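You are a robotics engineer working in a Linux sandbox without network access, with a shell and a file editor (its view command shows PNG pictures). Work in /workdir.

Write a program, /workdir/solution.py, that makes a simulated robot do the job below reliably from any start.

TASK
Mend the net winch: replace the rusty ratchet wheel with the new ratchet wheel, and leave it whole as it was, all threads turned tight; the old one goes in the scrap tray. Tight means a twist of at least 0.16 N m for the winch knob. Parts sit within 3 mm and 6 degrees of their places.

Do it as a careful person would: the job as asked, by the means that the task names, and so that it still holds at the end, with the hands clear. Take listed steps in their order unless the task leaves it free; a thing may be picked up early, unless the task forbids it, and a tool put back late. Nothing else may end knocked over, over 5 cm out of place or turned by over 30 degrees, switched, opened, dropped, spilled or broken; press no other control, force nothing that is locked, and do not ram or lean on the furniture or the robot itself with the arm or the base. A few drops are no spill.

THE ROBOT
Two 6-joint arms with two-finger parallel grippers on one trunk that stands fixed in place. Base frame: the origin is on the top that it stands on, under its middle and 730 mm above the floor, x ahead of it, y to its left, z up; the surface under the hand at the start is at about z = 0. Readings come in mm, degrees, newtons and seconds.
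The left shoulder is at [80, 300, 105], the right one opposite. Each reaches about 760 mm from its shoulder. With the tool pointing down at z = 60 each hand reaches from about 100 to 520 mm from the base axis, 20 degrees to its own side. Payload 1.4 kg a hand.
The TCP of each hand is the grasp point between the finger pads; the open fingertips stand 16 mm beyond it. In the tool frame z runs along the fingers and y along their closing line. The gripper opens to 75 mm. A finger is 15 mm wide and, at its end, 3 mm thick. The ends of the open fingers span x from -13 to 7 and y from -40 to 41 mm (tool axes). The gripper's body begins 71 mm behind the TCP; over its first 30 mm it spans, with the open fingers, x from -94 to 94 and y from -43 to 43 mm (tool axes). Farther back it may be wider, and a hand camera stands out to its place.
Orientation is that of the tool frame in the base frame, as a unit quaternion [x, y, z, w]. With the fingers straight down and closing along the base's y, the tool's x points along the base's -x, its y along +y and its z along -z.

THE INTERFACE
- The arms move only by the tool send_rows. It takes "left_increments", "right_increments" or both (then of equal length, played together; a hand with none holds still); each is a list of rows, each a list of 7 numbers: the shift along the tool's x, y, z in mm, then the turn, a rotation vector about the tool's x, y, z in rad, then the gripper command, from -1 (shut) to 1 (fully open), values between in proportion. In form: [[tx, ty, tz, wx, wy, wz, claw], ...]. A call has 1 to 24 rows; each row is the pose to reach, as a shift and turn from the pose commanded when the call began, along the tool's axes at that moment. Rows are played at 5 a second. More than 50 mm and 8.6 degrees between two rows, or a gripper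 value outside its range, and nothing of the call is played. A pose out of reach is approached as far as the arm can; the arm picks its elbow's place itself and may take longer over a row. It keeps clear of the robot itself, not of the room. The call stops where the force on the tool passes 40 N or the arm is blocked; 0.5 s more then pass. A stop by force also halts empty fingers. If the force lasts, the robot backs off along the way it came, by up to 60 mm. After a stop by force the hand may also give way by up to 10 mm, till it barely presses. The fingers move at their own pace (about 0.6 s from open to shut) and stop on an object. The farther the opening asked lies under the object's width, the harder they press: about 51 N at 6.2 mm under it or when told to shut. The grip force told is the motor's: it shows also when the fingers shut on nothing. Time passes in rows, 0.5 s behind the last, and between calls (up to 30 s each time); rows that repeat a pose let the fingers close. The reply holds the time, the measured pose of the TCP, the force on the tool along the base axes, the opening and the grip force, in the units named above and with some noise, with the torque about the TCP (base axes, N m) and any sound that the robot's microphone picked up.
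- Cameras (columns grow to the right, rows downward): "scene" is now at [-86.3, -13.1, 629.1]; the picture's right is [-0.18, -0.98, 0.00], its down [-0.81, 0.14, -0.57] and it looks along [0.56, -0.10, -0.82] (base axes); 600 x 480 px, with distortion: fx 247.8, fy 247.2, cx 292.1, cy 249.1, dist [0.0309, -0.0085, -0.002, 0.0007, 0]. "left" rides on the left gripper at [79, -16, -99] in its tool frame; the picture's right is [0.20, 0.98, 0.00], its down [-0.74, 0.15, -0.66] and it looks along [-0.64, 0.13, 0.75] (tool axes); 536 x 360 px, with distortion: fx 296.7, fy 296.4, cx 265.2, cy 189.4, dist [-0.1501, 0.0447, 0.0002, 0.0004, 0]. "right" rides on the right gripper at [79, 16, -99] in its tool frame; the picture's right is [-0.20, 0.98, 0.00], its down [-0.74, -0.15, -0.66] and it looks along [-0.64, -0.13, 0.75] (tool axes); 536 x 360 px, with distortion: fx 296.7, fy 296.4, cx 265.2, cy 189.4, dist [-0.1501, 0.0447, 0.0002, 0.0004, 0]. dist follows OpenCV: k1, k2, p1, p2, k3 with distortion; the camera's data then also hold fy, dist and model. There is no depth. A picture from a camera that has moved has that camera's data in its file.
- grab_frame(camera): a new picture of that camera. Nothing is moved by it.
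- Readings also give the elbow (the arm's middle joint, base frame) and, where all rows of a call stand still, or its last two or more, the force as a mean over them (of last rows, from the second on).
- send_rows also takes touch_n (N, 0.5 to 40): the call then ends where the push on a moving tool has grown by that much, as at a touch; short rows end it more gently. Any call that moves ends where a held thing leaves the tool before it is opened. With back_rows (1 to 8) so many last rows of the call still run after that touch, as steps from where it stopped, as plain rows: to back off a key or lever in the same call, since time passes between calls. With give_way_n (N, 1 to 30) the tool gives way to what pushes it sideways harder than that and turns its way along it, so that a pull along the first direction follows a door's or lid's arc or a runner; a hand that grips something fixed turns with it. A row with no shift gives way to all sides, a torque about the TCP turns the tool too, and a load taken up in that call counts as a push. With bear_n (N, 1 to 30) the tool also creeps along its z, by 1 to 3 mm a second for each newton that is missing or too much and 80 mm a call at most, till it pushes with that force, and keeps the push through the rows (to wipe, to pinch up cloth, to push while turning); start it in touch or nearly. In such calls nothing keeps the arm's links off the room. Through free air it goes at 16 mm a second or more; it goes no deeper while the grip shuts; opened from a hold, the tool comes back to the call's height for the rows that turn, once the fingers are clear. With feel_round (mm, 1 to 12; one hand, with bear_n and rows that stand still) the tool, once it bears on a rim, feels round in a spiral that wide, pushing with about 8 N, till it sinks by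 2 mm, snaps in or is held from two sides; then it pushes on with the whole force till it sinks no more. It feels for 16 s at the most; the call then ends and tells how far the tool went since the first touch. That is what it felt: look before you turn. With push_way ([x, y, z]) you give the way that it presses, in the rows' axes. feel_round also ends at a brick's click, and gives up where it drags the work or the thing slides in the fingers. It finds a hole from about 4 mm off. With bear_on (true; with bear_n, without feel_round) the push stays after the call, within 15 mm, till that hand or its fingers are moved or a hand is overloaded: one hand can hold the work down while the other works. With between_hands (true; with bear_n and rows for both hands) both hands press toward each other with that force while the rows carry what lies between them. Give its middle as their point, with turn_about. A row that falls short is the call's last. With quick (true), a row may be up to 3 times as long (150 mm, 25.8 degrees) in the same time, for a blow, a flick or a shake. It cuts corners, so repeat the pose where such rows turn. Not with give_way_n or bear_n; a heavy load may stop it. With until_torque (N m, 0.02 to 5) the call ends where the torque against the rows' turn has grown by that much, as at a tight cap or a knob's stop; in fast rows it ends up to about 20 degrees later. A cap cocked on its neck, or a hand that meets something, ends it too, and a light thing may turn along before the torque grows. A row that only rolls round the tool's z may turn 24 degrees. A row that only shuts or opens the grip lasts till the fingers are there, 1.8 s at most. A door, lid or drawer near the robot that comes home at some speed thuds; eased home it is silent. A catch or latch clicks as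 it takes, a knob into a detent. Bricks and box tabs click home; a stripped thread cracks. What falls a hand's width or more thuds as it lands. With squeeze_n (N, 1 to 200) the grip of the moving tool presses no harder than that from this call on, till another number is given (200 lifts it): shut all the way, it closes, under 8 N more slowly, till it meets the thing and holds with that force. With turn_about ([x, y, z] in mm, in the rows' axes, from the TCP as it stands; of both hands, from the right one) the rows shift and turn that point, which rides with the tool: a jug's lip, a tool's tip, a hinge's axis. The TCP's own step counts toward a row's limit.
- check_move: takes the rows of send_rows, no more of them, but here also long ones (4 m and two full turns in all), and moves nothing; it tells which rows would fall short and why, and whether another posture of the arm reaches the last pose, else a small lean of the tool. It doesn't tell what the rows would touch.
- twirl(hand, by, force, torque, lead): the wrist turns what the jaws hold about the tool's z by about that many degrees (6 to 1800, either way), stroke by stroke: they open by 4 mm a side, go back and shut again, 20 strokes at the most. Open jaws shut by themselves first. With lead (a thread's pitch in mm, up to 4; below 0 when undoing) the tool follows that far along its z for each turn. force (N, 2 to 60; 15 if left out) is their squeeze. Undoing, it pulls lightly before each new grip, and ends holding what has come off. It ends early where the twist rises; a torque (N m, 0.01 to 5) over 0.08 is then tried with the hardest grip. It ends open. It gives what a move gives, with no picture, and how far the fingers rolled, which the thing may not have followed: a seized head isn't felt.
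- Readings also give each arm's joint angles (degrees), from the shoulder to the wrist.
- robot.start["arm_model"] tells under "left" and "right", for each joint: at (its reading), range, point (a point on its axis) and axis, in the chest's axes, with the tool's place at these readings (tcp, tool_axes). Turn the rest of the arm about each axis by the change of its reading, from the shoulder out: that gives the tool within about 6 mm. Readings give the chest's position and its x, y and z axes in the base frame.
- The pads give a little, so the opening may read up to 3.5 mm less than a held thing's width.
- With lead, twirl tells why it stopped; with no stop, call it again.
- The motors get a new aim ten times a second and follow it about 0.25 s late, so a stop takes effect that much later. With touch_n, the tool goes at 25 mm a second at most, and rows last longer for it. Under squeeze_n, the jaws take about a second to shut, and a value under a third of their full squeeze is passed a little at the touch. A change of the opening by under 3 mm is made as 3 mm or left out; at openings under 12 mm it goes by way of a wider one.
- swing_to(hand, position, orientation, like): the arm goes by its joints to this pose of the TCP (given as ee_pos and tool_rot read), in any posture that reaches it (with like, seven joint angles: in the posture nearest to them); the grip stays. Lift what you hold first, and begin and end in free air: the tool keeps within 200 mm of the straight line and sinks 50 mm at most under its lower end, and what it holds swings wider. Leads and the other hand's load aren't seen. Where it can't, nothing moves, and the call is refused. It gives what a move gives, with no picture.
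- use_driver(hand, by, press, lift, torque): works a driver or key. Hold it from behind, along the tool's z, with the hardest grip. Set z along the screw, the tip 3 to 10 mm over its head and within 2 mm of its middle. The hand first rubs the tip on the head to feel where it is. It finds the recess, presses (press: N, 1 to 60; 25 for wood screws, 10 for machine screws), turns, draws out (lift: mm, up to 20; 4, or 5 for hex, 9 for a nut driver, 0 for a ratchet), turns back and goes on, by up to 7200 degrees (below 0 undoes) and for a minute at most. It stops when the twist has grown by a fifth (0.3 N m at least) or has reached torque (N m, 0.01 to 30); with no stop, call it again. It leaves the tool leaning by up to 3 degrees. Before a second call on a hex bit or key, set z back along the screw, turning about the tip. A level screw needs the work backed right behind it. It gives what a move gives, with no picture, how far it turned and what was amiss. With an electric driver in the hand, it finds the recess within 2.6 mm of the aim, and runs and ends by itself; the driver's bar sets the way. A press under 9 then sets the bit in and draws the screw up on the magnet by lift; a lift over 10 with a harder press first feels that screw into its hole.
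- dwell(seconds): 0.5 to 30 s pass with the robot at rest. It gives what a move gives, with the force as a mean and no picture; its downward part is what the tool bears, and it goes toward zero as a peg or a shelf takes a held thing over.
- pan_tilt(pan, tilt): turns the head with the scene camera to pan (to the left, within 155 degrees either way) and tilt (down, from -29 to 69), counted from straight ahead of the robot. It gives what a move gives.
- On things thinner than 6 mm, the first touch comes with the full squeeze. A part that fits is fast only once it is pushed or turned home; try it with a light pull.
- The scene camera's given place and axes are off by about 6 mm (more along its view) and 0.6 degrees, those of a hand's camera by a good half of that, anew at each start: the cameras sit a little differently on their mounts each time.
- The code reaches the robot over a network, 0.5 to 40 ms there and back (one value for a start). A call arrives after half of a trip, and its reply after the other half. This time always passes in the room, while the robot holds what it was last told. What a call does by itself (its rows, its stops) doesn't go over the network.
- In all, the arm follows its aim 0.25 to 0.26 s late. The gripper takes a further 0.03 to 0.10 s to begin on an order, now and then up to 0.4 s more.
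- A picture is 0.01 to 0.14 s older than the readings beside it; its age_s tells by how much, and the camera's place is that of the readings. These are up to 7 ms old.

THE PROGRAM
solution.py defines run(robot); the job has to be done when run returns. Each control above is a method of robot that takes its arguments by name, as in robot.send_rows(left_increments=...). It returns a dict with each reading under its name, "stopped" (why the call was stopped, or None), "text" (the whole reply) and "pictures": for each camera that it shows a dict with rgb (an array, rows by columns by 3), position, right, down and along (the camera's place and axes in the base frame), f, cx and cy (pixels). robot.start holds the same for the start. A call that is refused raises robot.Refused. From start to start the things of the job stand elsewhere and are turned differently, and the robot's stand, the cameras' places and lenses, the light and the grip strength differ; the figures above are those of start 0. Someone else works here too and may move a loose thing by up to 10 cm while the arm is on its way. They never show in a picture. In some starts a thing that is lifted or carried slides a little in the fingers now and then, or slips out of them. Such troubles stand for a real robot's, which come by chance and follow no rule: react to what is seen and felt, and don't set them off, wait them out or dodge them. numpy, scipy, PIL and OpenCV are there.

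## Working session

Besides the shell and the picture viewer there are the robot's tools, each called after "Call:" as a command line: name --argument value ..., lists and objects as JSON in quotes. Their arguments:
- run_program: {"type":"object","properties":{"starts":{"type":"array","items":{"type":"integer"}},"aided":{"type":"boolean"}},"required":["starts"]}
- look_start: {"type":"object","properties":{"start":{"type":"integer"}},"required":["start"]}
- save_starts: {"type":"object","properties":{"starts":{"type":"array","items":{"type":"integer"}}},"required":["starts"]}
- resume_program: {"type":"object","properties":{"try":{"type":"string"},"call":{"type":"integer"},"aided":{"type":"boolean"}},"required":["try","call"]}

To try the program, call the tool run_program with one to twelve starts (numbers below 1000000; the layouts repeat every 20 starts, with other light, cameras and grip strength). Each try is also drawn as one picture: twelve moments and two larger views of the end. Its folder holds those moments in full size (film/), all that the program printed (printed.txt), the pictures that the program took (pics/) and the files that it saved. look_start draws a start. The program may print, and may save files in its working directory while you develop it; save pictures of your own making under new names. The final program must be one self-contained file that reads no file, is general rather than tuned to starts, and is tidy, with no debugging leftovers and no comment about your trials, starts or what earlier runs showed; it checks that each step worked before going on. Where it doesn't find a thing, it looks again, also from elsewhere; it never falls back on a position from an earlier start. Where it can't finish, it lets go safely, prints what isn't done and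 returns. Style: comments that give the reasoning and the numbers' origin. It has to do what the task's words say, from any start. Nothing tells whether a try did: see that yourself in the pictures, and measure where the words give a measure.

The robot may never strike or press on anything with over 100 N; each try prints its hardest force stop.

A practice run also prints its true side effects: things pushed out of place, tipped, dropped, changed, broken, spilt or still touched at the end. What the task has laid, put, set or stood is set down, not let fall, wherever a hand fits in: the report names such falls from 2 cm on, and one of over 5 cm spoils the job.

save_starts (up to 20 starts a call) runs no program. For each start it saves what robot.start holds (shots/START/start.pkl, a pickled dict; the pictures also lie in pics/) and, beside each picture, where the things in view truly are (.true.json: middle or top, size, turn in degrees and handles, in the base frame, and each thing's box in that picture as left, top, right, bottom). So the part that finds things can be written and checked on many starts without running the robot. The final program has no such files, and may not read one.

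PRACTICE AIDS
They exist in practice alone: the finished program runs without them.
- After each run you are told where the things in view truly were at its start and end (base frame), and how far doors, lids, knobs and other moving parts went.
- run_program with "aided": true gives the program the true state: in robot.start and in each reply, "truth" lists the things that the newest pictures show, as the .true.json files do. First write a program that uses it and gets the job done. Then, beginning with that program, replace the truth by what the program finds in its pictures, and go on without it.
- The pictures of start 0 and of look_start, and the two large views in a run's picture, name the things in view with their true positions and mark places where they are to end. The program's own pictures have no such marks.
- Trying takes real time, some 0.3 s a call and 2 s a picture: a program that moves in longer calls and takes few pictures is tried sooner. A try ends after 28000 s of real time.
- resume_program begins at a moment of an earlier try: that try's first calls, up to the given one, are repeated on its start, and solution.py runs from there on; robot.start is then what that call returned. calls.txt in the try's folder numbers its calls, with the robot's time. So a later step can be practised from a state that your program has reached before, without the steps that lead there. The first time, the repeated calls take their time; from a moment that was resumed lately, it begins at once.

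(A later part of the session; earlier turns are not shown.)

Call:
run_program --starts '[324,325,326,327,328,329,330,331,332,333,334,335]'

```text
start 324: the program ran to its end; ended at 399 s after 267 calls; force stops 0; side effects: none; picture: runs/041_start324/film.png
truly, at the start (base frame, mm): winch plate middle [320.0, 60.0, 71.0], turned -47.0 degrees; new ratchet wheel middle [225.0, -169.0, 21.0], turned -16.0 degrees; strap drum middle [306.0, 75.0, 77.0], turned -47.0 degrees; winch crank middle [330.0, 49.0, 117.0], turned -47.0 degrees; winch knob middle [306.0, 75.0, 122.0], turned -47.0 degrees; rusty ratchet wheel middle [306.0, 75.0, 45.0], turned -47.0 degrees; winch scrap top [280.0, 255.0, 15.0], turned -89.0 degrees; scrap tray middle [280.0, 255.0, 25.0], turned -89.0 degrees; blue lead middle [383.0, 520.0, 3.0]; blue plug middle [213.0, 504.0, 7.0], turned 90.0 degrees; yellow lead middle [383.0, 580.0, 3.0]; winch repair board middle [334.0, 11.0, 5.0], turned -89.0 degrees; winch leaflet middle [610.0, 54.0, 133.0], turned -89.0 degrees; blue plug middle [213.0, 536.0, 7.0], turned 90.0 degrees; yellow plug middle [213.0, 564.0, 7.0], turned 90.0 degrees; red lead middle [383.0, 640.0, 3.0]
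truly, at the end (base frame, mm): winch plate middle [320.0, 60.0, 71.0], turned -47.0 degrees; new ratchet wheel middle [307.0, 75.0, 45.0], turned -47.0 degrees; strap drum middle [306.0, 74.0, 77.0], turned -47.0 degrees; winch crank middle [330.0, 49.0, 117.0], turned -47.0 degrees; winch knob middle [306.0, 75.0, 122.0], turned 21.0 degrees; rusty ratchet wheel middle [288.0, 257.0, 25.0], turned -11.0 degrees; winch scrap top [280.0, 255.0, 15.0], turned -89.0 degrees; blue plug middle [213.0, 504.0, 7.0], turned 90.0 degrees; scrap tray middle [280.0, 255.0, 25.0], turned -89.0 degrees; blue lead middle [383.0, 520.0, 3.0]; yellow lead middle [383.0, 580.0, 3.0]; red lead middle [383.0, 640.0, 3.0]; winch repair board middle [334.0, 11.0, 5.0], turned -89.0 degrees
The winch is mended.

start 325: the program ran to its end; ended at 427 s after 251 calls; force stops 0; side effects: none; picture: runs/041_start325/film.png
truly, at the start (base frame, mm): winch plate middle [299.0, -9.0, 71.0], turned -37.0 degrees; new ratchet wheel middle [292.0, -187.0, 21.0], turned 18.0 degrees; strap drum middle [283.0, 3.0, 77.0], turned -37.0 degrees; winch crank middle [311.0, -18.0, 117.0], turned -37.0 degrees; winch knob middle [283.0, 3.0, 122.0], turned -37.0 degrees; rusty ratchet wheel middle [283.0, 3.0, 45.0], turned -37.0 degrees; winch scrap top [279.0, 204.0, 15.0], turned -89.0 degrees; scrap tray middle [279.0, 204.0, 25.0], turned -89.0 degrees; blue lead middle [383.0, 520.0, 3.0]; winch repair board middle [335.0, -39.0, 5.0], turned -89.0 degrees; blue plug middle [213.0, 504.0, 7.0], turned 90.0 degrees; yellow lead middle [383.0, 580.0, 3.0]; blue plug middle [213.0, 536.0, 7.0], turned 90.0 degrees; yellow plug middle [213.0, 564.0, 7.0], turned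 90.0 degrees; winch leaflet middle [622.0, 11.0, 133.0], turned -87.0 degrees; red lead middle [383.0, 640.0, 3.0]
truly, at the end (base frame, mm): winch plate middle [299.0, -9.0, 71.0], turned -37.0 degrees; new ratchet wheel middle [283.0, 3.0, 45.0], turned 53.0 degrees; strap drum middle [284.0, 3.0, 77.0], turned -35.0 degrees; winch crank middle [312.0, -18.0, 117.0], turned -37.0 degrees; winch knob middle [283.0, 3.0, 122.0], turned 101.0 degrees; rusty ratchet wheel middle [282.0, 204.0, 25.0], turned -24.0 degrees; winch scrap top [279.0, 204.0, 15.0], turned -89.0 degrees; blue plug middle [213.0, 504.0, 7.0], turned 90.0 degrees; blue lead middle [383.0, 520.0, 3.0]; scrap tray middle [279.0, 204.0, 25.0], turned -89.0 degrees; yellow lead middle [383.0, 580.0, 3.0]; red lead middle [383.0, 640.0, 3.0]; winch repair board middle [335.0, -39.0, 5.0], turned -89.0 degrees
Trying again: the drum has slipped from the left hand
The winch is mended.

start 326: the program ran to its end; ended at 393 s after 247 calls; force stops 0; side effects: none; picture: runs/041_start326/film.png
truly, at the start (base frame, mm): winch plate middle [366.0, -12.0, 71.0], turned -51.0 degrees; new ratchet wheel middle [240.0, -183.0, 21.0], turned -108.0 degrees; strap drum middle [353.0, 4.0, 77.0], turned -51.0 degrees; winch crank middle [375.0, -23.0, 117.0], turned -51.0 degrees; winch knob middle [353.0, 4.0, 122.0], turned -51.0 degrees; rusty ratchet wheel middle [353.0, 4.0, 45.0], turned -51.0 degrees; winch scrap top [286.0, 226.0, 15.0], turned -90.0 degrees; scrap tray middle [286.0, 226.0, 25.0], turned -90.0 degrees; blue lead middle [383.0, 520.0, 3.0]; blue plug middle [213.0, 504.0, 7.0], turned 90.0 degrees; winch repair board middle [338.0, -19.0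, 5.0], turned -90.0 degrees; yellow lead middle [383.0, 580.0, 3.0]; blue plug middle [213.0, 536.0, 7.0], turned 90.0 degrees; yellow plug middle [213.0, 564.0, 7.0], turned 90.0 degrees; winch leaflet middle [624.0, -10.0, 133.0], turned -88.0 degrees; red lead middle [383.0, 640.0, 3.0]
truly, at the end (base frame, mm): winch plate middle [365.0, -12.0, 71.0], turned -51.0 degrees; new ratchet wheel middle [353.0, 3.0, 45.0], turned -141.0 degrees; strap drum middle [354.0, 4.0, 77.0], turned -51.0 degrees; winch crank middle [376.0, -23.0, 117.0], turned -50.0 degrees; winch knob middle [353.0, 4.0, 122.0], turned -9.0 degrees; rusty ratchet wheel middle [290.0, 226.0, 25.0], turned -16.0 degrees; winch scrap top [286.0, 226.0, 15.0], turned -90.0 degrees; blue plug middle [213.0, 504.0, 7.0], turned 90.0 degrees; scrap tray middle [286.0, 226.0, 25.0], turned -90.0 degrees; blue plug middle [213.0, 536.0, 7.0], turned 90.0 degrees; blue lead middle [383.0, 520.0, 3.0]; yellow lead middle [383.0, 580.0, 3.0]; red lead middle [383.0, 640.0, 3.0]; winch repair board middle [338.0, -19.0, 5.0], turned -90.0 degrees
The winch is mended.

start 327: the program ran to its end; ended at 397 s after 262 calls; force stops 0; side effects: none; picture: runs/041_start327/film.png
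truly, at the start (base frame, mm): winch plate middle [280.0, 29.0, 71.0], turned -83.0 degrees; new ratchet wheel middle [262.0, -177.0, 21.0], turned 100.0 degrees; strap drum middle [278.0, 49.0, 77.0], turned -83.0 degrees; winch crank middle [282.0, 14.0, 117.0], turned -83.0 degrees; winch knob middle [278.0, 49.0, 122.0], turned -83.0 degrees; rusty ratchet wheel middle [278.0, 49.0, 45.0], turned -83.0 degrees; winch scrap top [280.0, 244.0, 15.0], turned -94.0 degrees; scrap tray middle [280.0, 244.0, 25.0], turned -94.0 degrees; blue lead middle [383.0, 520.0, 3.0]; blue plug middle [213.0, 504.0, 7.0], turned 90.0 degrees; yellow lead middle [383.0, 580.0, 3.0]; blue plug middle [213.0, 536.0, 7.0], turned 90.0 degrees; winch repair board middle [314.0, -3.0, 5.0], turned -94.0 degrees; yellow plug middle [213.0, 564.0, 7.0], turned 90.0 degrees; winch leaflet middle [611.0, -25.0, 133.0], turned -94.0 degrees; red lead middle [383.0, 640.0, 3.0]
truly, at the end (base frame, mm): winch plate middle [280.0, 29.0, 71.0], turned -83.0 degrees; new ratchet wheel middle [278.0, 49.0, 45.0], turned -173.0 degrees; strap drum middle [278.0, 49.0, 77.0], turned -83.0 degrees; winch crank middle [282.0, 14.0, 117.0], turned -83.0 degrees; winch knob middle [278.0, 49.0, 122.0], turned 157.0 degrees; rusty ratchet wheel middle [279.0, 247.0, 25.0], turned -46.0 degrees; winch scrap top [280.0, 244.0, 15.0], turned -94.0 degrees; blue plug middle [213.0, 504.0, 7.0], turned 90.0 degrees; scrap tray middle [280.0, 244.0, 25.0], turned -94.0 degrees; blue lead middle [383.0, 520.0, 3.0]; yellow lead middle [383.0, 580.0, 3.0]; red lead middle [383.0, 640.0, 3.0]; winch repair board middle [314.0, -3.0, 5.0], turned -94.0 degrees
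The winch is mended.

start 328: the program ran to its end; ended at 331 s after 126 calls; force stops 0; side effects: none; picture: runs/041_start328/film.png
truly, at the start (base frame, mm): winch plate middle [363.0, -26.0, 71.0], turned -133.0 degrees; new ratchet wheel middle [228.0, -185.0, 21.0], turned 13.0 degrees; strap drum middle [377.0, -11.0, 77.0], turned -133.0 degrees; winch crank middle [353.0, -37.0, 117.0], turned -133.0 degrees; winch knob middle [377.0, -11.0, 122.0], turned -133.0 degrees; rusty ratchet wheel middle [377.0, -11.0, 45.0], turned -133.0 degrees; winch scrap top [288.0, 170.0, 15.0], turned -90.0 degrees; blue lead middle [383.0, 420.0, 3.0]; scrap tray middle [288.0, 170.0, 25.0], turned -90.0 degrees; yellow lead middle [383.0, 480.0, 3.0]; winch leaflet middle [621.0, -185.0, 133.0], turned -90.0 degrees; winch repair board middle [338.0, -75.0, 5.0], turned -90.0 degrees; red lead middle [383.0, 540.0, 3.0]; yellow plug middle [213.0, 496.0, 7.0], turned 90.0 degrees; red plug middle [213.0, 524.0, 7.0], turned 90.0 degrees; red plug middle [213.0, 556.0, 7.0], turned 90.0 degrees
truly, at the end (base frame, mm): winch plate middle [364.0, -26.0, 71.0], turned -133.0 degrees; new ratchet wheel middle [228.0, -185.0, 21.0], turned 13.0 degrees; strap drum middle [441.0, 144.0, 47.0], turned -47.0 degrees; winch crank middle [465.0, 118.0, 87.0], turned -47.0 degrees; winch knob middle [397.0, -216.0, 18.0], turned -107.0 degrees; rusty ratchet wheel middle [311.0, 112.0, 49.0], turned -125.0 degrees; winch scrap top [288.0, 170.0, 15.0], turned -90.0 degrees; blue plug middle [213.0, 404.0, 7.0], turned 90.0 degrees; blue plug middle [213.0, 436.0, 7.0], turned 90.0 degrees; yellow plug middle [213.0, 464.0, 7.0], turned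 90.0 degrees; yellow plug middle [213.0, 496.0, 7.0], turned 90.0 degrees; blue lead middle [383.0, 420.0, 3.0]; red plug middle [213.0, 524.0, 7.0], turned 90.0 degrees; yellow lead middle [383.0, 480.0, 3.0]; red plug middle [213.0, 556.0, 7.0], turned 90.0 degrees; red lead middle [383.0, 540.0, 3.0]
Trying again: the rusty wheel has slipped from the left hand
Stopped: Trouble('the rusty wheel is nowhere to be seen')
Not done: put the rusty wheel in the tray, fit the new wheel, put the drum and crank back, screw the knob on tight

start 329: the program ran to its end; ended at 390 s after 261 calls; force stops 0; side effects: none; picture: runs/041_start329/film.png
truly, at the start (base frame, mm): winch plate middle [250.0, -89.0, 71.0], turned -89.0 degrees; new ratchet wheel middle [203.0, -342.0, 21.0], turned -127.0 degrees; strap drum middle [250.0, -69.0, 77.0], turned -89.0 degrees; winch crank middle [250.0, -104.0, 117.0], turned -89.0 degrees; winch knob middle [250.0, -69.0, 122.0], turned -89.0 degrees; rusty ratchet wheel middle [250.0, -69.0, 45.0], turned -89.0 degrees; winch scrap top [288.0, 120.0, 15.0], turned -90.0 degrees; blue lead middle [383.0, 370.0, 3.0]; yellow lead middle [383.0, 430.0, 3.0]; winch repair board middle [338.0, -125.0, 5.0], turned -90.0 degrees; blue plug middle [213.0, 354.0, 7.0], turned 90.0 degrees; blue plug middle [213.0, 386.0, 7.0], turned 90.0 degrees; red lead middle [383.0, 490.0, 3.0]; scrap tray middle [288.0, 120.0, 25.0], turned -90.0 degrees; winch leaflet middle [623.0, -145.0, 133.0], turned -93.0 degrees; red plug middle [213.0, 506.0, 7.0], turned 90.0 degrees
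truly, at the end (base frame, mm): winch plate middle [250.0, -88.0, 71.0], turned -90.0 degrees; new ratchet wheel middle [250.0, -68.0, 45.0], turned -89.0 degrees; strap drum middle [250.0, -69.0, 77.0], turned -89.0 degrees; winch crank middle [251.0, -104.0, 117.0], turned -89.0 degrees; winch knob middle [250.0, -68.0, 122.0], turned 39.0 degrees; rusty ratchet wheel middle [288.0, 120.0, 25.0], turned -40.0 degrees; winch scrap top [288.0, 120.0, 15.0], turned -90.0 degrees; blue plug middle [213.0, 354.0, 7.0], turned 90.0 degrees; blue plug middle [213.0, 386.0, 7.0], turned 90.0 degrees; blue lead middle [383.0, 370.0, 3.0]; yellow plug middle [213.0, 414.0, 7.0], turned 90.0 degrees; yellow plug middle [213.0, 446.0, 7.0], turned 90.0 degrees; yellow lead middle [383.0, 430.0, 3.0]; red plug middle [213.0, 474.0, 7.0], turned 90.0 degrees; red lead middle [383.0, 490.0, 3.0]; red plug middle [213.0, 506.0, 7.0], turned 90.0 degrees
The winch is mended.

start 330: the program ran to its end; ended at 391 s after 259 calls; force stops 0; side effects: none; picture: runs/041_start330/film.png
truly, at the start (base frame, mm): winch plate middle [283.0, 3.0, 71.0], turned -103.0 degrees; new ratchet wheel middle [232.0, -213.0, 21.0], turned 22.0 degrees; strap drum middle [288.0, 22.0, 77.0], turned -103.0 degrees; winch crank middle [280.0, -12.0, 117.0], turned -103.0 degrees; winch knob middle [288.0, 22.0, 122.0], turned -103.0 degrees; rusty ratchet wheel middle [288.0, 22.0, 45.0], turned -103.0 degrees; winch scrap top [278.0, 222.0, 15.0], turned -89.0 degrees; scrap tray middle [278.0, 222.0, 25.0], turned -89.0 degrees; blue lead middle [383.0, 470.0, 3.0]; yellow lead middle [383.0, 530.0, 3.0]; blue plug middle [213.0, 486.0, 7.0], turned 90.0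 degrees; yellow plug middle [213.0, 514.0, 7.0], turned 90.0 degrees; winch repair board middle [331.0, -22.0, 5.0], turned -89.0 degrees; red lead middle [383.0, 590.0, 3.0]; yellow plug middle [213.0, 546.0, 7.0], turned 90.0 degrees; red plug middle [213.0, 574.0, 7.0], turned 90.0 degrees
truly, at the end (base frame, mm): winch plate middle [283.0, 3.0, 71.0], turned -104.0 degrees; new ratchet wheel middle [288.0, 23.0, 45.0], turned -14.0 degrees; strap drum middle [289.0, 23.0, 77.0], turned -105.0 degrees; winch crank middle [280.0, -11.0, 117.0], turned -104.0 degrees; winch knob middle [288.0, 22.0, 122.0], turned 152.0 degrees; rusty ratchet wheel middle [288.0, 219.0, 25.0], turned -110.0 degrees; winch scrap top [279.0, 222.0, 15.0], turned -89.0 degrees; blue plug middle [213.0, 454.0, 7.0], turned 90.0 degrees; blue plug middle [213.0, 486.0, 7.0], turned 90.0 degrees; yellow plug middle [213.0, 514.0, 7.0], turned 90.0 degrees; blue lead middle [383.0, 470.0, 3.0]; yellow plug middle [213.0, 546.0, 7.0], turned 90.0 degrees; scrap tray middle [279.0, 222.0, 25.0], turned -89.0 degrees; yellow lead middle [383.0, 530.0, 3.0]; red lead middle [383.0, 590.0, 3.0]; winch repair board middle [331.0, -22.0, 5.0], turned -89.0 degrees
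The winch is mended.

start 331: the program ran to its end; ended at 413 s after 271 calls; force stops 0; side effects: none; picture: runs/041_start331/film.png
truly, at the start (base frame, mm): winch plate middle [324.0, -11.0, 71.0], turned -98.0 degrees; new ratchet wheel middle [312.0, -258.0, 21.0], turned 79.0 degrees; strap drum middle [327.0, 9.0, 77.0], turned -98.0 degrees; winch crank middle [322.0, -26.0, 117.0], turned -98.0 degrees; winch knob middle [327.0, 9.0, 122.0], turned -98.0 degrees; rusty ratchet wheel middle [327.0, 9.0, 45.0], turned -98.0 degrees; winch scrap top [302.0, 226.0, 15.0], turned -94.0 degrees; scrap tray middle [302.0, 226.0, 25.0], turned -94.0 degrees; blue lead middle [383.0, 520.0, 3.0]; blue plug middle [213.0, 504.0, 7.0], turned 90.0 degrees; winch repair board middle [334.0, -22.0, 5.0], turned -94.0 degrees; yellow lead middle [383.0, 580.0, 3.0]; blue plug middle [213.0, 536.0, 7.0], turned 90.0 degrees; yellow plug middle [213.0, 564.0, 7.0], turned 90.0 degrees; winch leaflet middle [627.0, 23.0, 133.0], turned -89.0 degrees; red lead middle [383.0, 640.0, 3.0]
truly, at the end (base frame, mm): winch plate middle [324.0, -10.0, 71.0], turned -98.0 degrees; new ratchet wheel middle [327.0, 9.0, 45.0], turned 172.0 degrees; strap drum middle [327.0, 9.0, 77.0], turned -99.0 degrees; winch crank middle [322.0, -26.0, 117.0], turned -99.0 degrees; winch knob middle [327.0, 9.0, 122.0], turned 141.0 degrees; rusty ratchet wheel middle [306.0, 225.0, 25.0], turned -107.0 degrees; winch scrap top [302.0, 226.0, 15.0], turned -94.0 degrees; blue plug middle [213.0, 504.0, 7.0], turned 90.0 degrees; blue lead middle [383.0, 520.0, 3.0]; scrap tray middle [302.0, 226.0, 25.0], turned -94.0 degrees; yellow lead middle [383.0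, 580.0, 3.0]; red lead middle [383.0, 640.0, 3.0]; winch repair board middle [333.0, -22.0, 5.0], turned -94.0 degrees
The winch is mended.

start 332: the program ran to its end; ended at 401 s after 247 calls; force stops 0; side effects: none; picture: runs/041_start332/film.png
truly, at the start (base frame, mm): winch plate middle [222.0, -28.0, 71.0], turned -101.0 degrees; new ratchet wheel middle [268.0, -331.0, 21.0], turned -39.0 degrees; strap drum middle [226.0, -8.0, 77.0], turned -101.0 degrees; winch crank middle [219.0, -43.0, 117.0], turned -101.0 degrees; winch knob middle [226.0, -8.0, 122.0], turned -101.0 degrees; rusty ratchet wheel middle [226.0, -8.0, 45.0], turned -101.0 degrees; winch scrap top [238.0, 156.0, 15.0], turned -90.0 degrees; blue lead middle [333.0, 420.0, 3.0]; yellow lead middle [333.0, 480.0, 3.0]; scrap tray middle [238.0, 156.0, 25.0], turned -90.0 degrees; winch repair board middle [287.0, -90.0, 5.0], turned -90.0 degrees; winch leaflet middle [564.0, -75.0, 133.0], turned -87.0 degrees; red lead middle [333.0, 540.0, 3.0]; yellow plug middle [163.0, 464.0, 7.0], turned 90.0 degrees; yellow plug middle [163.0, 496.0, 7.0], turned 90.0 degrees; red plug middle [163.0, 524.0, 7.0], turned 90.0 degrees
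truly, at the end (base frame, mm): winch plate middle [223.0, -27.0, 71.0], turned -102.0 degrees; new ratchet wheel middle [227.0, -8.0, 45.0], turned 78.0 degrees; strap drum middle [227.0, -8.0, 77.0], turned -102.0 degrees; winch crank middle [220.0, -42.0, 117.0], turned -102.0 degrees; winch knob middle [227.0, -8.0, 122.0], turned 20.0 degrees; rusty ratchet wheel middle [239.0, 156.0, 25.0], turned -42.0 degrees; winch scrap top [238.0, 156.0, 15.0], turned -90.0 degrees; blue lead middle [333.0, 420.0, 3.0]; yellow lead middle [333.0, 480.0, 3.0]; blue plug middle [163.0, 404.0, 7.0], turned 90.0 degrees; blue plug middle [163.0, 436.0, 7.0], turned 90.0 degrees; red lead middle [333.0, 540.0, 3.0]; scrap tray middle [238.0, 156.0, 25.0], turned -90.0 degrees; winch repair board middle [287.0, -90.0, 5.0], turned -90.0 degrees; winch leaflet middle [564.0, -75.0, 133.0], turned -87.0 degrees
The winch is mended.

start 333: the program ran to its end; ended at 381 s after 249 calls; force stops 0; side effects: none; picture: runs/041_start333/film.png
truly, at the start (base frame, mm): winch plate middle [348.0, 54.0, 71.0], turned -62.0 degrees; new ratchet wheel middle [204.0, -192.0, 21.0], turned 57.0 degrees; strap drum middle [338.0, 72.0, 77.0], turned -62.0 degrees; winch crank middle [355.0, 40.0, 117.0], turned -62.0 degrees; winch knob middle [338.0, 72.0, 122.0], turned -62.0 degrees; rusty ratchet wheel middle [338.0, 72.0, 45.0], turned -62.0 degrees; winch scrap top [293.0, 261.0, 15.0], turned -91.0 degrees; scrap tray middle [293.0, 261.0, 25.0], turned -91.0 degrees; blue lead middle [383.0, 520.0, 3.0]; blue plug middle [213.0, 504.0, 7.0], turned 90.0 degrees; winch repair board middle [336.0, 15.0, 5.0], turned -91.0 degrees; yellow lead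 middle [383.0, 580.0, 3.0]; blue plug middle [213.0, 536.0, 7.0], turned 90.0 degrees; yellow plug middle [213.0, 564.0, 7.0], turned 90.0 degrees; winch leaflet middle [633.0, 43.0, 133.0], turned -89.0 degrees; red lead middle [383.0, 640.0, 3.0]
truly, at the end (base frame, mm): winch plate middle [348.0, 54.0, 71.0], turned -62.0 degrees; new ratchet wheel middle [338.0, 72.0, 45.0], turned 118.0 degrees; strap drum middle [338.0, 72.0, 77.0], turned -61.0 degrees; winch crank middle [355.0, 42.0, 117.0], turned -62.0 degrees; winch knob middle [338.0, 72.0, 122.0], turned -166.0 degrees; rusty ratchet wheel middle [301.0, 262.0, 25.0], turned -14.0 degrees; winch scrap top [293.0, 261.0, 15.0], turned -91.0 degrees; blue plug middle [213.0, 504.0, 7.0], turned 90.0 degrees; scrap tray middle [293.0, 261.0, 25.0], turned -91.0 degrees; blue lead middle [383.0, 520.0, 3.0]; yellow lead middle [383.0, 580.0, 3.0]; red lead middle [383.0, 640.0, 3.0]; winch repair board middle [336.0, 15.0, 5.0], turned -91.0 degrees
The winch is mended.

start 334: the program ran to its end; ended at 373 s after 247 calls; force stops 0; side effects: none; picture: runs/041_start334/film.png
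truly, at the start (base frame, mm): winch plate middle [310.0, -143.0, 71.0], turned -55.0 degrees; new ratchet wheel middle [285.0, -390.0, 21.0], turned 141.0 degrees; strap drum middle [298.0, -127.0, 77.0], turned -55.0 degrees; winch crank middle [319.0, -155.0, 117.0], turned -55.0 degrees; winch knob middle [298.0, -127.0, 122.0], turned -55.0 degrees; rusty ratchet wheel middle [298.0, -127.0, 45.0], turned -55.0 degrees; winch scrap top [295.0, 61.0, 15.0], turned -92.0 degrees; blue lead middle [383.0, 320.0, 3.0]; yellow lead middle [383.0, 380.0, 3.0]; winch repair board middle [335.0, -186.0, 5.0], turned -92.0 degrees; red lead middle [383.0, 440.0, 3.0]; blue plug middle [213.0, 304.0, 7.0], turned 90.0 degrees; blue plug middle [213.0, 336.0, 7.0], turned 90.0 degrees; yellow plug middle [213.0, 364.0, 7.0], turned 90.0 degrees; yellow plug middle [213.0, 396.0, 7.0], turned 90.0 degrees; winch leaflet middle [632.0, -172.0, 133.0], turned -91.0 degrees
truly, at the end (base frame, mm): winch plate middle [310.0, -143.0, 71.0], turned -55.0 degrees; new ratchet wheel middle [299.0, -126.0, 45.0], turned -145.0 degrees; strap drum middle [299.0, -126.0, 77.0], turned -54.0 degrees; winch crank middle [320.0, -154.0, 117.0], turned -54.0 degrees; winch knob middle [299.0, -127.0, 122.0], turned 61.0 degrees; rusty ratchet wheel middle [295.0, 62.0, 25.0], turned -33.0 degrees; winch scrap top [295.0, 61.0, 15.0], turned -92.0 degrees; blue plug middle [213.0, 304.0, 7.0], turned 90.0 degrees; blue plug middle [213.0, 336.0, 7.0], turned 90.0 degrees; yellow plug middle [213.0, 364.0, 7.0], turned 90.0 degrees; blue lead middle [383.0, 320.0, 3.0]; yellow plug middle [213.0, 396.0, 7.0], turned 90.0 degrees; yellow lead middle [383.0, 380.0, 3.0]; red plug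 middle [213.0, 424.0, 7.0], turned 90.0 degrees; red lead middle [383.0, 440.0, 3.0]; red plug middle [213.0, 456.0, 7.0], turned 90.0 degrees
The winch is mended.

start 335: the program ran to its end; ended at 384 s after 256 calls; force stops 0; side effects: none; picture: runs/041_start335/film.png
truly, at the start (base frame, mm): winch plate middle [321.0, -153.0, 71.0], turned -94.0 degrees; new ratchet wheel middle [159.0, -114.0, 21.0], turned 67.0 degrees; strap drum middle [322.0, -133.0, 77.0], turned -94.0 degrees; winch crank middle [320.0, -168.0, 117.0], turned -94.0 degrees; winch knob middle [322.0, -133.0, 122.0], turned -94.0 degrees; rusty ratchet wheel middle [322.0, -133.0, 45.0], turned -94.0 degrees; winch scrap top [240.0, 163.0, 15.0], turned -91.0 degrees; blue lead middle [333.0, 420.0, 3.0]; yellow lead middle [333.0, 480.0, 3.0]; scrap tray middle [240.0, 163.0, 25.0], turned -91.0 degrees; winch leaflet middle [566.0, -120.0, 133.0], turned -91.0 degrees; winch repair board middle [287.0, -83.0, 5.0], turned -91.0 degrees; red lead middle [333.0, 540.0, 3.0]; yellow plug middle [163.0, 464.0, 7.0], turned 90.0 degrees; yellow plug middle [163.0, 496.0, 7.0], turned 90.0 degrees; red plug middle [163.0, 524.0, 7.0], turned 90.0 degrees
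truly, at the end (base frame, mm): winch plate middle [320.0, -153.0, 71.0], turned -94.0 degrees; new ratchet wheel middle [322.0, -133.0, 45.0], turned 86.0 degrees; strap drum middle [322.0, -133.0, 77.0], turned -94.0 degrees; winch crank middle [319.0, -169.0, 117.0], turned -94.0 degrees; winch knob middle [322.0, -133.0, 122.0], turned 31.0 degrees; rusty ratchet wheel middle [244.0, 156.0, 25.0], turned -65.0 degrees; winch scrap top [240.0, 163.0, 15.0], turned -91.0 degrees; blue lead middle [333.0, 420.0, 3.0]; blue plug middle [163.0, 404.0, 7.0], turned 90.0 degrees; blue plug middle [163.0, 436.0, 7.0], turned 90.0 degrees; yellow lead middle [333.0, 480.0, 3.0]; yellow plug middle [163.0, 464.0, 7.0], turned 90.0 degrees; red lead middle [333.0, 540.0, 3.0]; scrap tray middle [240.0, 163.0, 25.0], turned -91.0 degrees; winch repair board middle [286.0, -83.0, 5.0], turned -91.0 degrees; winch leaflet middle [566.0, -120.0, 133.0], turned -91.0 degrees
The winch is mended.
```

View /workdir/runs/041_start328/film.png

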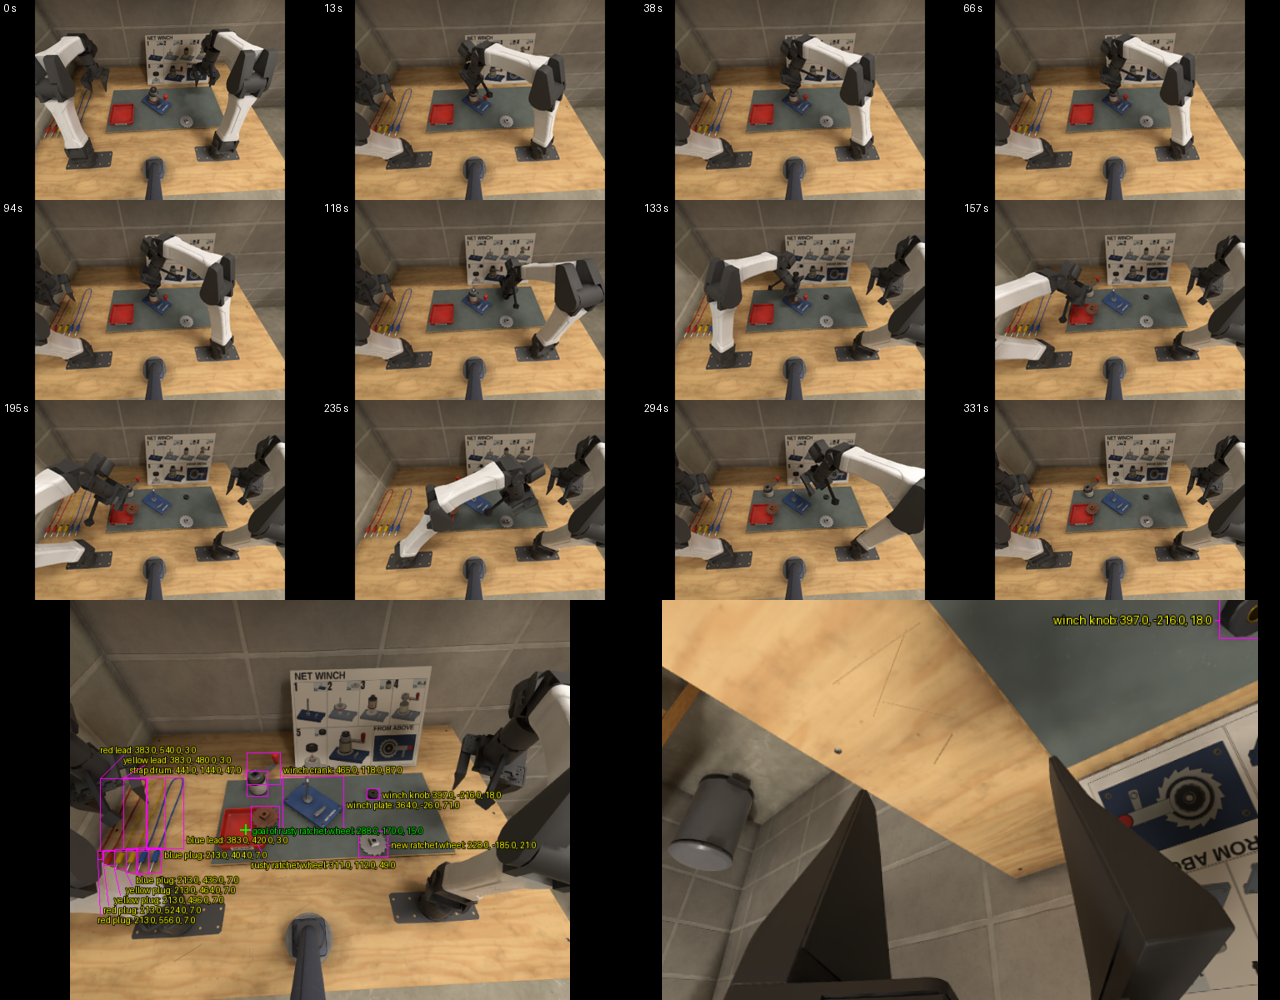

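```bash
cd /workdir; ls runs/041_start328 runs/041_start328/pics | head -120; cut -c1-200 runs/041_start328/calls.txt | sed -n 80,130p
```

```text
runs/041_start328:
calls.txt
film
film.png
pics
printed.txt
solution.py

runs/041_start328/pics:
000_left.json
000_left.png
000_right.json
000_right.png
000_scene.json
000_scene.png
001_scene.json
001_scene.png
007_right.json
007_right.png
010_right.json
010_right.png
012_right.json
012_right.png
023_right.json
023_right.png
030_right.json
030_right.png
037_right.json
037_right.png
044_right.json
044_right.png
051_right.json
051_right.png
056_right.json
056_right.png
063_right.json
063_right.png
069_left.json
069_left.png
072_left.json
072_left.png
074_left.json
074_left.png
080_left.json
080_left.png
087_left.json
087_left.png
090_left.json
090_left.png
093_left.json
093_left.png
098_left.json
098_left.png
107_left.json
107_left.png
111_scene.json
111_scene.png
114_left.json
114_left.png
118_scene.json
118_scene.png
121_left.json
121_left.png
127_left.json
127_left.png
133_right.json
133_right.png
137_right.json
137_right.png
141_right.json
141_right.png
147_left.json
147_left.png
151_left.json
151_left.png
80 155.1 s grab_frame
81 155.2 s check_move
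82 157.4 s send_rows
83 158.1 s swing_to
84 159.6 s send_rows
85 160.9 s send_rows
86 161.0 s check_move
87 162.1 s send_rows
88 162.1 s grab_frame
89 176.4 s check_move
90 178.7 s send_rows
91 178.7 s grab_frame
92 179.0 s check_move
93 181.5 s send_rows
94 181.5 s grab_frame
95 194.9 s check_move
96 197.3 s send_rows
97 197.3 s grab_frame
98 197.6 s check_move
99 200.0 s send_rows
100 200.0 s grab_frame
101 213.5 s check_move
102 215.8 s send_rows
103 216.0 s check_move
104 221.2 s send_rows
105 221.2 s grab_frame
106 235.4 s check_move
107 240.6 s send_rows
108 240.6 s check_move
109 242.2 s send_rows
110 242.2 s grab_frame
111 258.1 s check_move
112 260.3 s send_rows
113 260.3 s grab_frame
114 276.8 s check_move
115 278.3 s send_rows
116 278.3 s grab_frame
117 293.8 s check_move
118 296.2 s send_rows
119 296.2 s check_move
120 298.8 s send_rows
121 298.8 s grab_frame
122 314.3 s check_move
123 315.9 s send_rows
124 315.9 s grab_frame
125 328.9 s check_move
126 331.0 s send_rows
```

```bash
cd /workdir && cat dev/mont.py | head -30; cd runs/041_start328/pics && python3 - <<'E'
import cv2,numpy as np
fs=['098_left','107_left','114_left','121_left']
ims=[cv2.imread(f+'.png') for f in fs]
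m=np.vstack([np.hstack(ims[:2]),np.hstack(ims[2:])])
cv2.imwrite('/tmp/m328.png',m)
E
cat /workdir/src/5_bench.py
```

```text
import sys, numpy as np, cv2
def mont(files,out,cols=3,rot=True,scale=1.0):
    ims=[]
    for f in files:
        im=cv2.imread(f)
        if rot and 'scene' not in f: im=im[::-1,::-1].copy()
        im=cv2.resize(im,(int(536*scale),int(360*scale)),interpolation=cv2.INTER_CUBIC)
        cv2.putText(im,f.split('/')[-1],(5,15),cv2.FONT_HERSHEY_SIMPLEX,0.5,(0,255,255),1)
        ims.append(im)
    while len(ims)%cols: ims.append(np.zeros_like(ims[0]))
    cv2.imwrite(out,np.vstack([np.hstack(ims[i:i+cols]) for i in range(0,len(ims),cols)]))
if __name__=='__main__':
    mont(sys.argv[4:],sys.argv[1],int(sys.argv[2]),True,float(sys.argv[3]))
# ---------------------------------------------------------------- where things are

SEEN = 0.25  # support from which a fit is trusted: right ones get 0.3 to 0.8, wrong ones under 0.15
STEP = 4.0  # of the overhead map
MAP = np.stack(np.meshgrid(np.arange(60, 540, STEP), np.arange(-560, 460, STEP), [0.0], indexing='ij'), -1)[:, :, 0]


def mean_over(values, shown, inner, outer):
    """Mean of a map's values over a ring round each cell, and the share of that ring that shows."""
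    steps = np.arange(-int(outer / STEP), int(outer / STEP) + 1) * STEP
    radius = np.hypot(*np.meshgrid(steps, steps))
    ring = ((radius >= inner) & (radius <= outer)).astype(float)
    total, count = (cv2.filter2D(x * shown, -1, ring, borderType=cv2.BORDER_CONSTANT) for x in (1.0 * values, 1.0))
    return total / np.maximum(count, 1), np.abs(count) / ring.sum()


class Bench:
    """The hands and the things. The scene camera tells roughly where a thing is, the hand cameras exactly."""

    def __init__(self, robot):
        self.robot = robot
        self.hands = Hand(robot, 'left'), Hand(robot, 'right')
        self.table = Body([Prism(rect(-300, 1200, -1200, 1200), -20, 0, 'wood', weight=0)], Pose())
        self.board = Body([Prism(rect(-150, 150, -330, 330), BOARD_TOP - 0.1, BOARD_TOP, 'board')], Pose())
        self.plate = Part('winch', plate_shape(), 90, 360)
        self.tray = Part('scrap tray', tray_shape(), 62, 90)
        # Tilts of 25 degrees and more keep the gripper's body off the shaft's top while it holds a low part.
        wheel = dict(radius=40, period=90, seat=35, width=21, low=9.5, depth=6, tilts=(27, 33, 38), weight=2.0)
        self.old = Part('rusty wheel', wheel_shape('rust', 'rust'), centre=(0, 0, 5), **wheel)
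        self.new = Part('new wheel', wheel_shape('steel', 'bright'), centre=(0, 0, 5), **wheel)
        self.drum = Part('drum', drum_shape(), 27.5, 360, seat=41, bore=17, width=54, low=22, depth=13,
                         tilts=(36, 42, 30), weight=5.4, centre=(8, 0, 45))
        self.crank = Part('crank', crank_shape(), 23, 360, seat=54.3)
        self.knob = Part('knob', knob_shape(), 17.5, 0, seat=115, width=35, low=4.5, depth=5,
                         tilts=(12, 18, 24, 30), weight=0.2, centre=(0, 0, 7))
        self.parts = self.plate, self.tray, self.old, self.new, self.drum, self.crank, self.knob

    def known(self):
        return [part for part in self.parts if part.place]

    def other(self, hand):
        return self.hands[hand is self.hands[0]]

    def riding(self, pose):
        """The parts that move with a pose."""
        return [part for part in self.known() if pose in part.pose.chain()]

    def scene(self):
        return [self.table, self.board, *self.known(), *[b for hand in self.hands for b in (hand.body, *hand.links())]]

    def in_tray(self, p):
        return self.tray.place and np.all(np.abs((p - self.tray.at()) @ self.tray.pose.R)[:2] < 45)

    def floor(self, p):
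        """Height of what lies under a point: the tray's floor, the plate, the board or the table."""
        if self.in_tray(p):
            return self.tray.at()[2] + TRAY_FLOOR
        if self.plate.place and np.all(np.abs((p - self.plate.at()) @ self.plate.pose.R - [20, 0, 0])[:2] < [80, 50]):
            return PLATE_TOP
        return BOARD_TOP if self.inset(p) > 0 else 0.0

    def inset(self, p):
        """How far points lie inside the board's outline."""
        return ([150, 330] - np.abs((p - self.board.at()) @ self.board.pose.R)[..., :2]).min(-1)

    def in_reach(self, p):
        """Whether points lie on the board or close by. Behind it stands a leaflet with pictures of the parts."""
        return (self.inset(p) > -70) & (p[..., 0] < self.board.at()[0] + 165)

    def seat(self, part, yaw=0.0, z=None):
        """Note that a part is on the winch, at that yaw from the plate's; in its seat unless a height is given."""
        part.pose.parent, part.place = (self.drum if part is self.crank else self.plate).pose, 'winch'
        part.pose.p, part.pose.R, part.fallen = (part.seat if z is None else z) * UP, rz(yaw), False

    def seated(self, part):
        return part.place == 'winch' and part is not self.knob and abs(part.pose.p[2] - part.seat) < 3

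    def keyed(self):
        """The parts on the winch whose turn counts: the new wheel, and the drum with its crank."""
        return [part for part in (self.new, self.drum) if part.place == 'winch']

    def askew(self):
        """Degrees by which each of those is turned from how it belongs."""
        return np.array([wrap(part.yaw() - self.plate.yaw(), part.period) for part in self.keyed()])

    def stand(self, part, p, yaw, upturned=False):
        """Note that a part stands loose at p."""
        part.place = None
        z = 0.0 if part is self.plate else self.floor(p) + upturned * part.height
        part.pose.p, part.pose.R = np.r_[p[:2], z], rz(yaw) @ rotvec([upturned * np.pi, 0, 0])
        part.pose.parent, part.place = None, 'loose'

    # ------------------------------------------------------------ the scene camera

    def overview(self):
        pic = self.robot.grab_frame(camera='scene')['pictures']['scene']
        return View(pic, camera_pose(pic))

    def find_board(self, view):
        """Search for the board's outline over all of the table that both arms can work on."""
        self.board.pose.p, best = np.array([310.0, -60, 0]), (0, None, 0)
        shifts, scene = square(240, 5), [self.table, self.board]
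        shifts = shifts[np.abs(shifts[:, 0]) <= 90]
        for yaw in range(-12, 13, 2):
            self.board.pose.R = rz(yaw)
            scores = search(view, [self.board], scene, shifts, px=12, width=2.5)
            best = max(best, (scores.max(), scores.argmax(), yaw), key=lambda b: b[0])
        self.board.pose.p, self.board.pose.R = self.board.pose.p + shifts[best[1]], rz(best[2])
        sets, _ = fit([(view, self.board)], self.scene(), {self.board.pose: doubt((20, 20, 0.01), (0.01, 0.01, 5))})
        return support(sets, self.board) > SEEN

    def suspects(self, view, part):
        """Up to three places, the likeliest first, where a blob of the part's colour and size is to be seen."""
        X = MAP + (BOARD_TOP + min(part.height / 2, 15)) * UP
        uv, rays = view.project(X), (X - view.eye()).reshape(-1, 3)
        logs = np.log(view.sample(uv) + 10)
        chroma = logs - logs.mean(-1, keepdims=True)
        others = [body for body in self.scene()[2:] if body not in self.riding(part.pose)]
        hidden = (cast(others, view.eye(), unit(rays))[1] >= 0).reshape(X.shape[:2])
        shown = view.inside(uv) & ~cv2.dilate(hidden.astype(np.uint8), np.ones((5, 5))).astype(bool)
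        inset = self.inset(X)
        board = np.median(logs[shown & (inset > 15)], axis=0)
        # Hues are taken against the board's, which cancels the colour cast.
        chroma -= board - board.mean()
        if part is self.plate:
            like = chroma[..., 2] - chroma[..., 0] > 0.3
        elif part is self.tray:
            like = chroma[..., 0] - chroma[..., 1] > 0.7
        else:
            # Neither board nor wood, nor the blend of the two along the board's edge.
            wood = np.median(chroma[shown & (inset < -10) & (inset > -40)], axis=0)
            blend = np.where(inset > 8, 0, np.clip(chroma @ wood / (wood @ wood), np.where(inset < -8, 0.7, 0), 1.4))
            odd = np.linalg.norm(chroma - blend[..., None] * wood, axis=-1)
            shade = np.where(inset > 8, np.abs((logs - board).mean(-1)), 0)
            like = np.clip((np.hypot(odd, 0.12 * shade) - 0.025) / 0.03, 0, 1)
        inside, share = mean_over(like, shown, 0, 0.9 * part.radius)
        score = (inside - 0.7 * mean_over(like, shown, 1.3 * part.radius, 1.7 * part.radius)[0]) * share ** 0.3
        score[~self.in_reach(X)] = 0
        places = []
        while len(places) < 3 and score.max() > 0.25:
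            places.append(MAP[np.unravel_index(score.argmax(), score.shape)])
            score[apart(MAP, places[-1]) < 2 * part.radius] = 0
        return places

    def scan(self, view, part, reach, yaws):
        """Shift and turn a part to where its edges match the picture best; returns how well they do."""
        bodies, scene, start, best = self.riding(part.pose), self.scene(), part.pose.R, (-1, None, None)
        pixel = np.linalg.norm(part.at() - view.eye()) / view.f
        step = max(1.2 * pixel, reach / 30)
        shifts = square(reach, step)
        shifts = shifts[self.in_reach(part.at() + shifts) | (np.abs(shifts).sum(1) == 0)]
        for yaw in yaws:
            part.pose.R = start @ rz(yaw)
            scores = search(view, bodies, scene, shifts, px=5, width=max(1.5, 0.7 * step / pixel))
            best = max(best, (scores.max(), shifts[scores.argmax()], part.pose.R), key=lambda b: b[0])
        part.pose.p, part.pose.R = part.pose.p + best[1], best[2]
        return best[0]

    def spot(self, view, part, not_at=()):
        """Find a loose part in a picture of the scene camera: by its colour, then by its edges."""
        before, part.place = (part.pose.p, part.pose.R), None
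        for place in self.suspects(view, part):
            if any(apart(place, p) < 25 for p in not_at):
                continue
            self.stand(part, place, part.yaw())
            self.scan(view, part, part.radius, [0])
            if part.period:
                self.scan(view, part, 6, np.arange(0, part.period, 4))
            bodies, free = self.riding(part.pose), {part.pose: doubt((8, 8, 0.01), (0.01, 0.01, 8))}
            sets, _ = fit([(view, body) for body in bodies], self.scene(), free, reaches=(5, 4, 3))
            if support(sets, *bodies) > SEEN and self.in_reach(part.at()):
                return True
        (part.pose.p, part.pose.R), part.place = before, None
        return False

    def survey(self):
        """Find the board, the winch and the tray; the head turns if they are not all in view."""
        for part in (self.old, self.drum, self.crank, self.knob):
            self.seat(part)
        for pan in (None, 0, 20, -20):
            if pan is not None:
                self.robot.pan_tilt(pan=pan, tilt=56)
            view = self.overview()
            if self.find_board(view) and self.spot(view, self.plate) and self.spot(view, self.tray):
                self.spot(view, self.new)  # an arm may hide it for now
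                return
        raise Trouble('the winch, its board or the tray is not to be seen')

    # ------------------------------------------------------------ the hand cameras

    def align(self, hand, view, covariance):
        """Turn the hand's estimate about its camera till the winch lies roughly where the picture has it."""
        eye, axes = view.pose.world()
        to = self.plate.at() + 60 * UP - eye
        J = np.c_[np.eye(3), np.cross(np.eye(3), eye + to - hand.tool.p).T]
        reach = np.clip(3 * np.sqrt(np.trace(J @ covariance @ J.T)), 6, 60)
        shifts = square(reach, 1.5) @ axes.T
        shift = shifts[search(view, self.riding(self.plate.pose), self.scene(), shifts).argmax()]
        turn = rotvec(np.cross(unit(to + shift), unit(to)))
        hand.tool.p, hand.tool.R = eye + turn @ (hand.tool.p - eye), turn @ hand.tool.R

    def slide(self, hand, view):
        """Shift and turn the load between the pads to where its edges match best."""
        pose, best = hand.load.pose, (-1, None, None)
        shifts, start = square(16, 1.0)[:, [0, 2, 1]], pose.R
        for turn in np.radians(np.arange(-15, 16, 5)):
            pose.R = rotvec([0, turn, 0]) @ start
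            scores = search(view, self.riding(hand.tool), self.scene(), shifts @ hand.tool.R.T, width=2)
            best = max(best, (scores.max(), shifts[scores.argmax()], pose.R), key=lambda b: b[0])
        pose.p, pose.R = pose.p + best[1], best[2]

    def freedom(self, part):
        """How far a part may be from where it is thought to be."""
        if part is self.plate:
            return doubt((0.7, 0.7, 0.01), (0.01, 0.01, 0.5))  # it stands loose and is easily nudged
        if part.place == 'hand':
            return doubt((2.5, 0.7, 2.5), (1.5, 3, 1.5))
        if part is self.crank:
            return doubt((0.4, 0.4, 0.15), (0.2, 0.2, 0.001))  # the drum is round: its yaw is the crank's
        if part.place == 'winch':
            return doubt((0.4, 0.4, 0.15 if self.seated(part) else 2), (0.2, 0.2, 3))  # the play of bores and squares
        return doubt(10, 10) if part.leans() else doubt((10, 10, 0.3), (0.1, 0.1, 10))

    def look(self, *hands, seek=None):
        """Fit the models to new pictures of those hands' cameras, and return the parts that were seen.

        It corrects the hands' poses, the winch if it is in view, the hands' loads and the part sought.
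        """
        views = {hand: hand.picture() for hand in hands}
        free = {hand.tool: hand.before_look() for hand in hands}
        marks = self.plate.at() + np.outer([60, 100 if self.drum.place == 'winch' else 60], UP)
        facing = [hand for hand, view in views.items() if view.inside(view.project(marks), 20).any()
                  and np.linalg.norm(marks[0] - view.eye()) < 420]  # farther off, its edges blur together
        heads = [self.plate] * bool(facing) + [hand.load for hand in hands if hand.load]
        if seek and seek.place == 'loose' and seek not in heads:
            heads.append(seek)
        groups = {head: self.riding(head.pose) for head in heads}
        parts = [part for group in groups.values() for part in group]
        free.update({part.pose: self.freedom(part) for part in parts})
        before = {pose: (pose.p, pose.R) for pose in free}
        expected = dict(before)
        for part in parts:
            if part.place == 'winch':
                z = part.seat if self.seated(part) else part.pose.p[2]
                expected[part.pose] = z * UP, rz(heading(part.pose.R[:, 0]))
        targets = [(view, part) for hand, view in views.items() for part in parts
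                   if hand in facing or part not in groups.get(self.plate, ())]
        for hand in facing:
            self.align(hand, views[hand], free[hand.tool])
        missing = [head for head in heads if head is seek]
        # What is not found near its place is sought as far off as someone may have moved it.
        for reach in (25, 115):
            for head in missing:
                head.pose.p, head.pose.R = before[head.pose]
                if head.place == 'hand':
                    holder = next(hand for hand in hands if hand.load is head)
                    self.slide(holder, views[holder])
                elif head is self.plate:
                    self.sweep(views[facing[0]], head, reach)
                    free[head.pose] = doubt((10, 10, 0.01), (0.01, 0.01, 10))
                else:
                    self.sweep(views[hands[0]], head, reach)
                    free[head.pose] = self.freedom(head)
                expected[head.pose] = head.pose.p, head.pose.R
            if self.tray in missing:  # it fills the picture: 10 mm of error in the hand's height makes 40 pixels
                fit([(views[hands[0]], self.tray)], self.scene(), free, (40, 20), expected)
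            rough = missing or min(hand.looks for hand in hands) < 2
            sets, after = fit(targets, self.scene(), free, (12, 8, 5, 3) if rough else (7, 4, 3), expected)
            # It takes more to believe that a part leans, or that the whole winch has moved.
            unlikely = [head for head in heads if head.leans() or head is self.plate and reach > 50]
            missing = [head for head in heads if support(sets, *groups[head]) < SEEN * (1.4 if head in unlikely else 1)]
            if not missing:
                break
        for pose in (part.pose for head in missing for part in groups[head]):
            pose.p, pose.R = before[pose]
        for hand in hands:
            if any(head not in missing and head.place != 'hand' for head in heads):
                hand.after_look(after[hand.tool])
            hand.update()
        found = [part for head in heads if head not in missing for part in groups[head]]
        return {part for part in found if support(sets, part) > SEEN * 0.8}

    def sweep(self, view, part, reach):
        """Search a hand camera's picture for a loose part within that reach, and find how it is turned."""
        yaw = part.yaw()
        if part.fallen:
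            self.match_fallen(view, part, reach)
        else:
            self.match(view, part, reach)
        if not part.leans():
            self.stand(part, part.at(), part.yaw(), part.upturned())
        # Of the turns that look alike, the former one is kept. An upturned wheel hides its hub and shows only teeth.
        turn, period = (yaw - part.yaw(), 22.5) if part.upturned() else (part.yaw() - yaw, part.period or 360)
        part.pose.R = part.pose.R @ rz(wrap(turn, period) - turn)

    def match(self, view, part, reach):
        wheel = part in (self.old, self.new)
        self.scan(view, part, reach, (0, 7.5, 15) if wheel else [0])
        if wheel:
            # The teeth look the same every 22.5 degrees; once they are matched, the hub alone decides.
            self.scan(view, part, 4, np.arange(-10, 11, 2.5))
            free = self.freedom(part) if part.leans() else doubt((5, 5, 2), (1, 1, 5))
            fit([(view, part)], self.scene(), {part.pose: free}, reaches=(5, 3))
            self.scan(view, part, 0, np.arange(0, 90, 22.5))
        elif part.period:
            near = reach < 50 and not part.fallen or part is self.plate
            self.scan(view, part, 4, np.arange(-30, 31, 5) if near else np.arange(0, part.period, 5))

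    def match_fallen(self, view, part, reach):
        """Try the part flat and leaning every way, a wheel also upturned, and keep the best fit of the likeliest."""
        pose, p, yaw, bodies = part.pose, part.at(), part.yaw(), self.riding(part.pose)
        tries, best = [(1.0, pose.p, pose.R)], (0, pose.p, pose.R)

        def rated(score):
            # Seen edge-on, a part would match any straight edge; lying flat, it has less freedom to match by chance.
            facing = unit(view.eye() - pose.p) @ pose.R[:, 2] * np.sign(pose.R[2, 2])
            return score * (facing > 0.25) * (1 if part.leans() else 1.15), pose.p, pose.R

        leans = [(0, 0), *grid(np.radians([13, 26, 39]), np.arange(0, 360, 30))]
        for upturned, (lean, way) in product({False, part in (self.old, self.new)}, leans):
            self.stand(part, p, yaw, upturned)
            pose.p, pose.R = pose.p + part.radius * np.sin(lean) * UP, rotvec(lean * ahead(way)) @ pose.R
            tries.append(rated(self.scan(view, part, max(reach, 75), [0])))
        for _, pose.p, pose.R in sorted(tries, key=lambda t: -t[0])[:8]:
            self.match(view, part, 8)
            sets, _ = fit([(view, body) for body in bodies], self.scene(), {pose: self.freedom(part)})
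            best = max(best, rated(support(sets, *bodies)), key=lambda b: b[0])
        _, pose.p, pose.R = best

    def look_at_turns(self, hand):
        """A look at the winch after its parts may have been turned by up to 10 degrees."""
        self.look(hand)
        for part in self.keyed():
            self.scan(hand.view, part, 0, np.arange(-10, 11, 2))
        return self.look(hand)

    def on_shaft(self, hand, part):
        """Whether a part that was let fall hangs on the shaft; if so, its height and yaw are noted."""
        last, yaw, part.place = part.at(), part.yaw() - self.plate.yaw(), None
        self.look(hand)
        view, best, heights = hand.view, (-1, 0, 0), np.arange(part.seat, SHAFT_TOP)
        for turn in np.arange(-45, 46, 3) if part.period else [0]:
            self.seat(part, yaw + turn)
            scores = search(view, self.riding(part.pose), self.scene(), np.outer(heights - part.seat, UP))
            best = max(best, (scores.max(), yaw + turn, heights[scores.argmax()]))
        self.seat(part, *best[1:])
        if part in self.look(hand):
            return True
        self.stand(part, last, yaw + self.plate.yaw())
        part.fallen = True
        return False
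```

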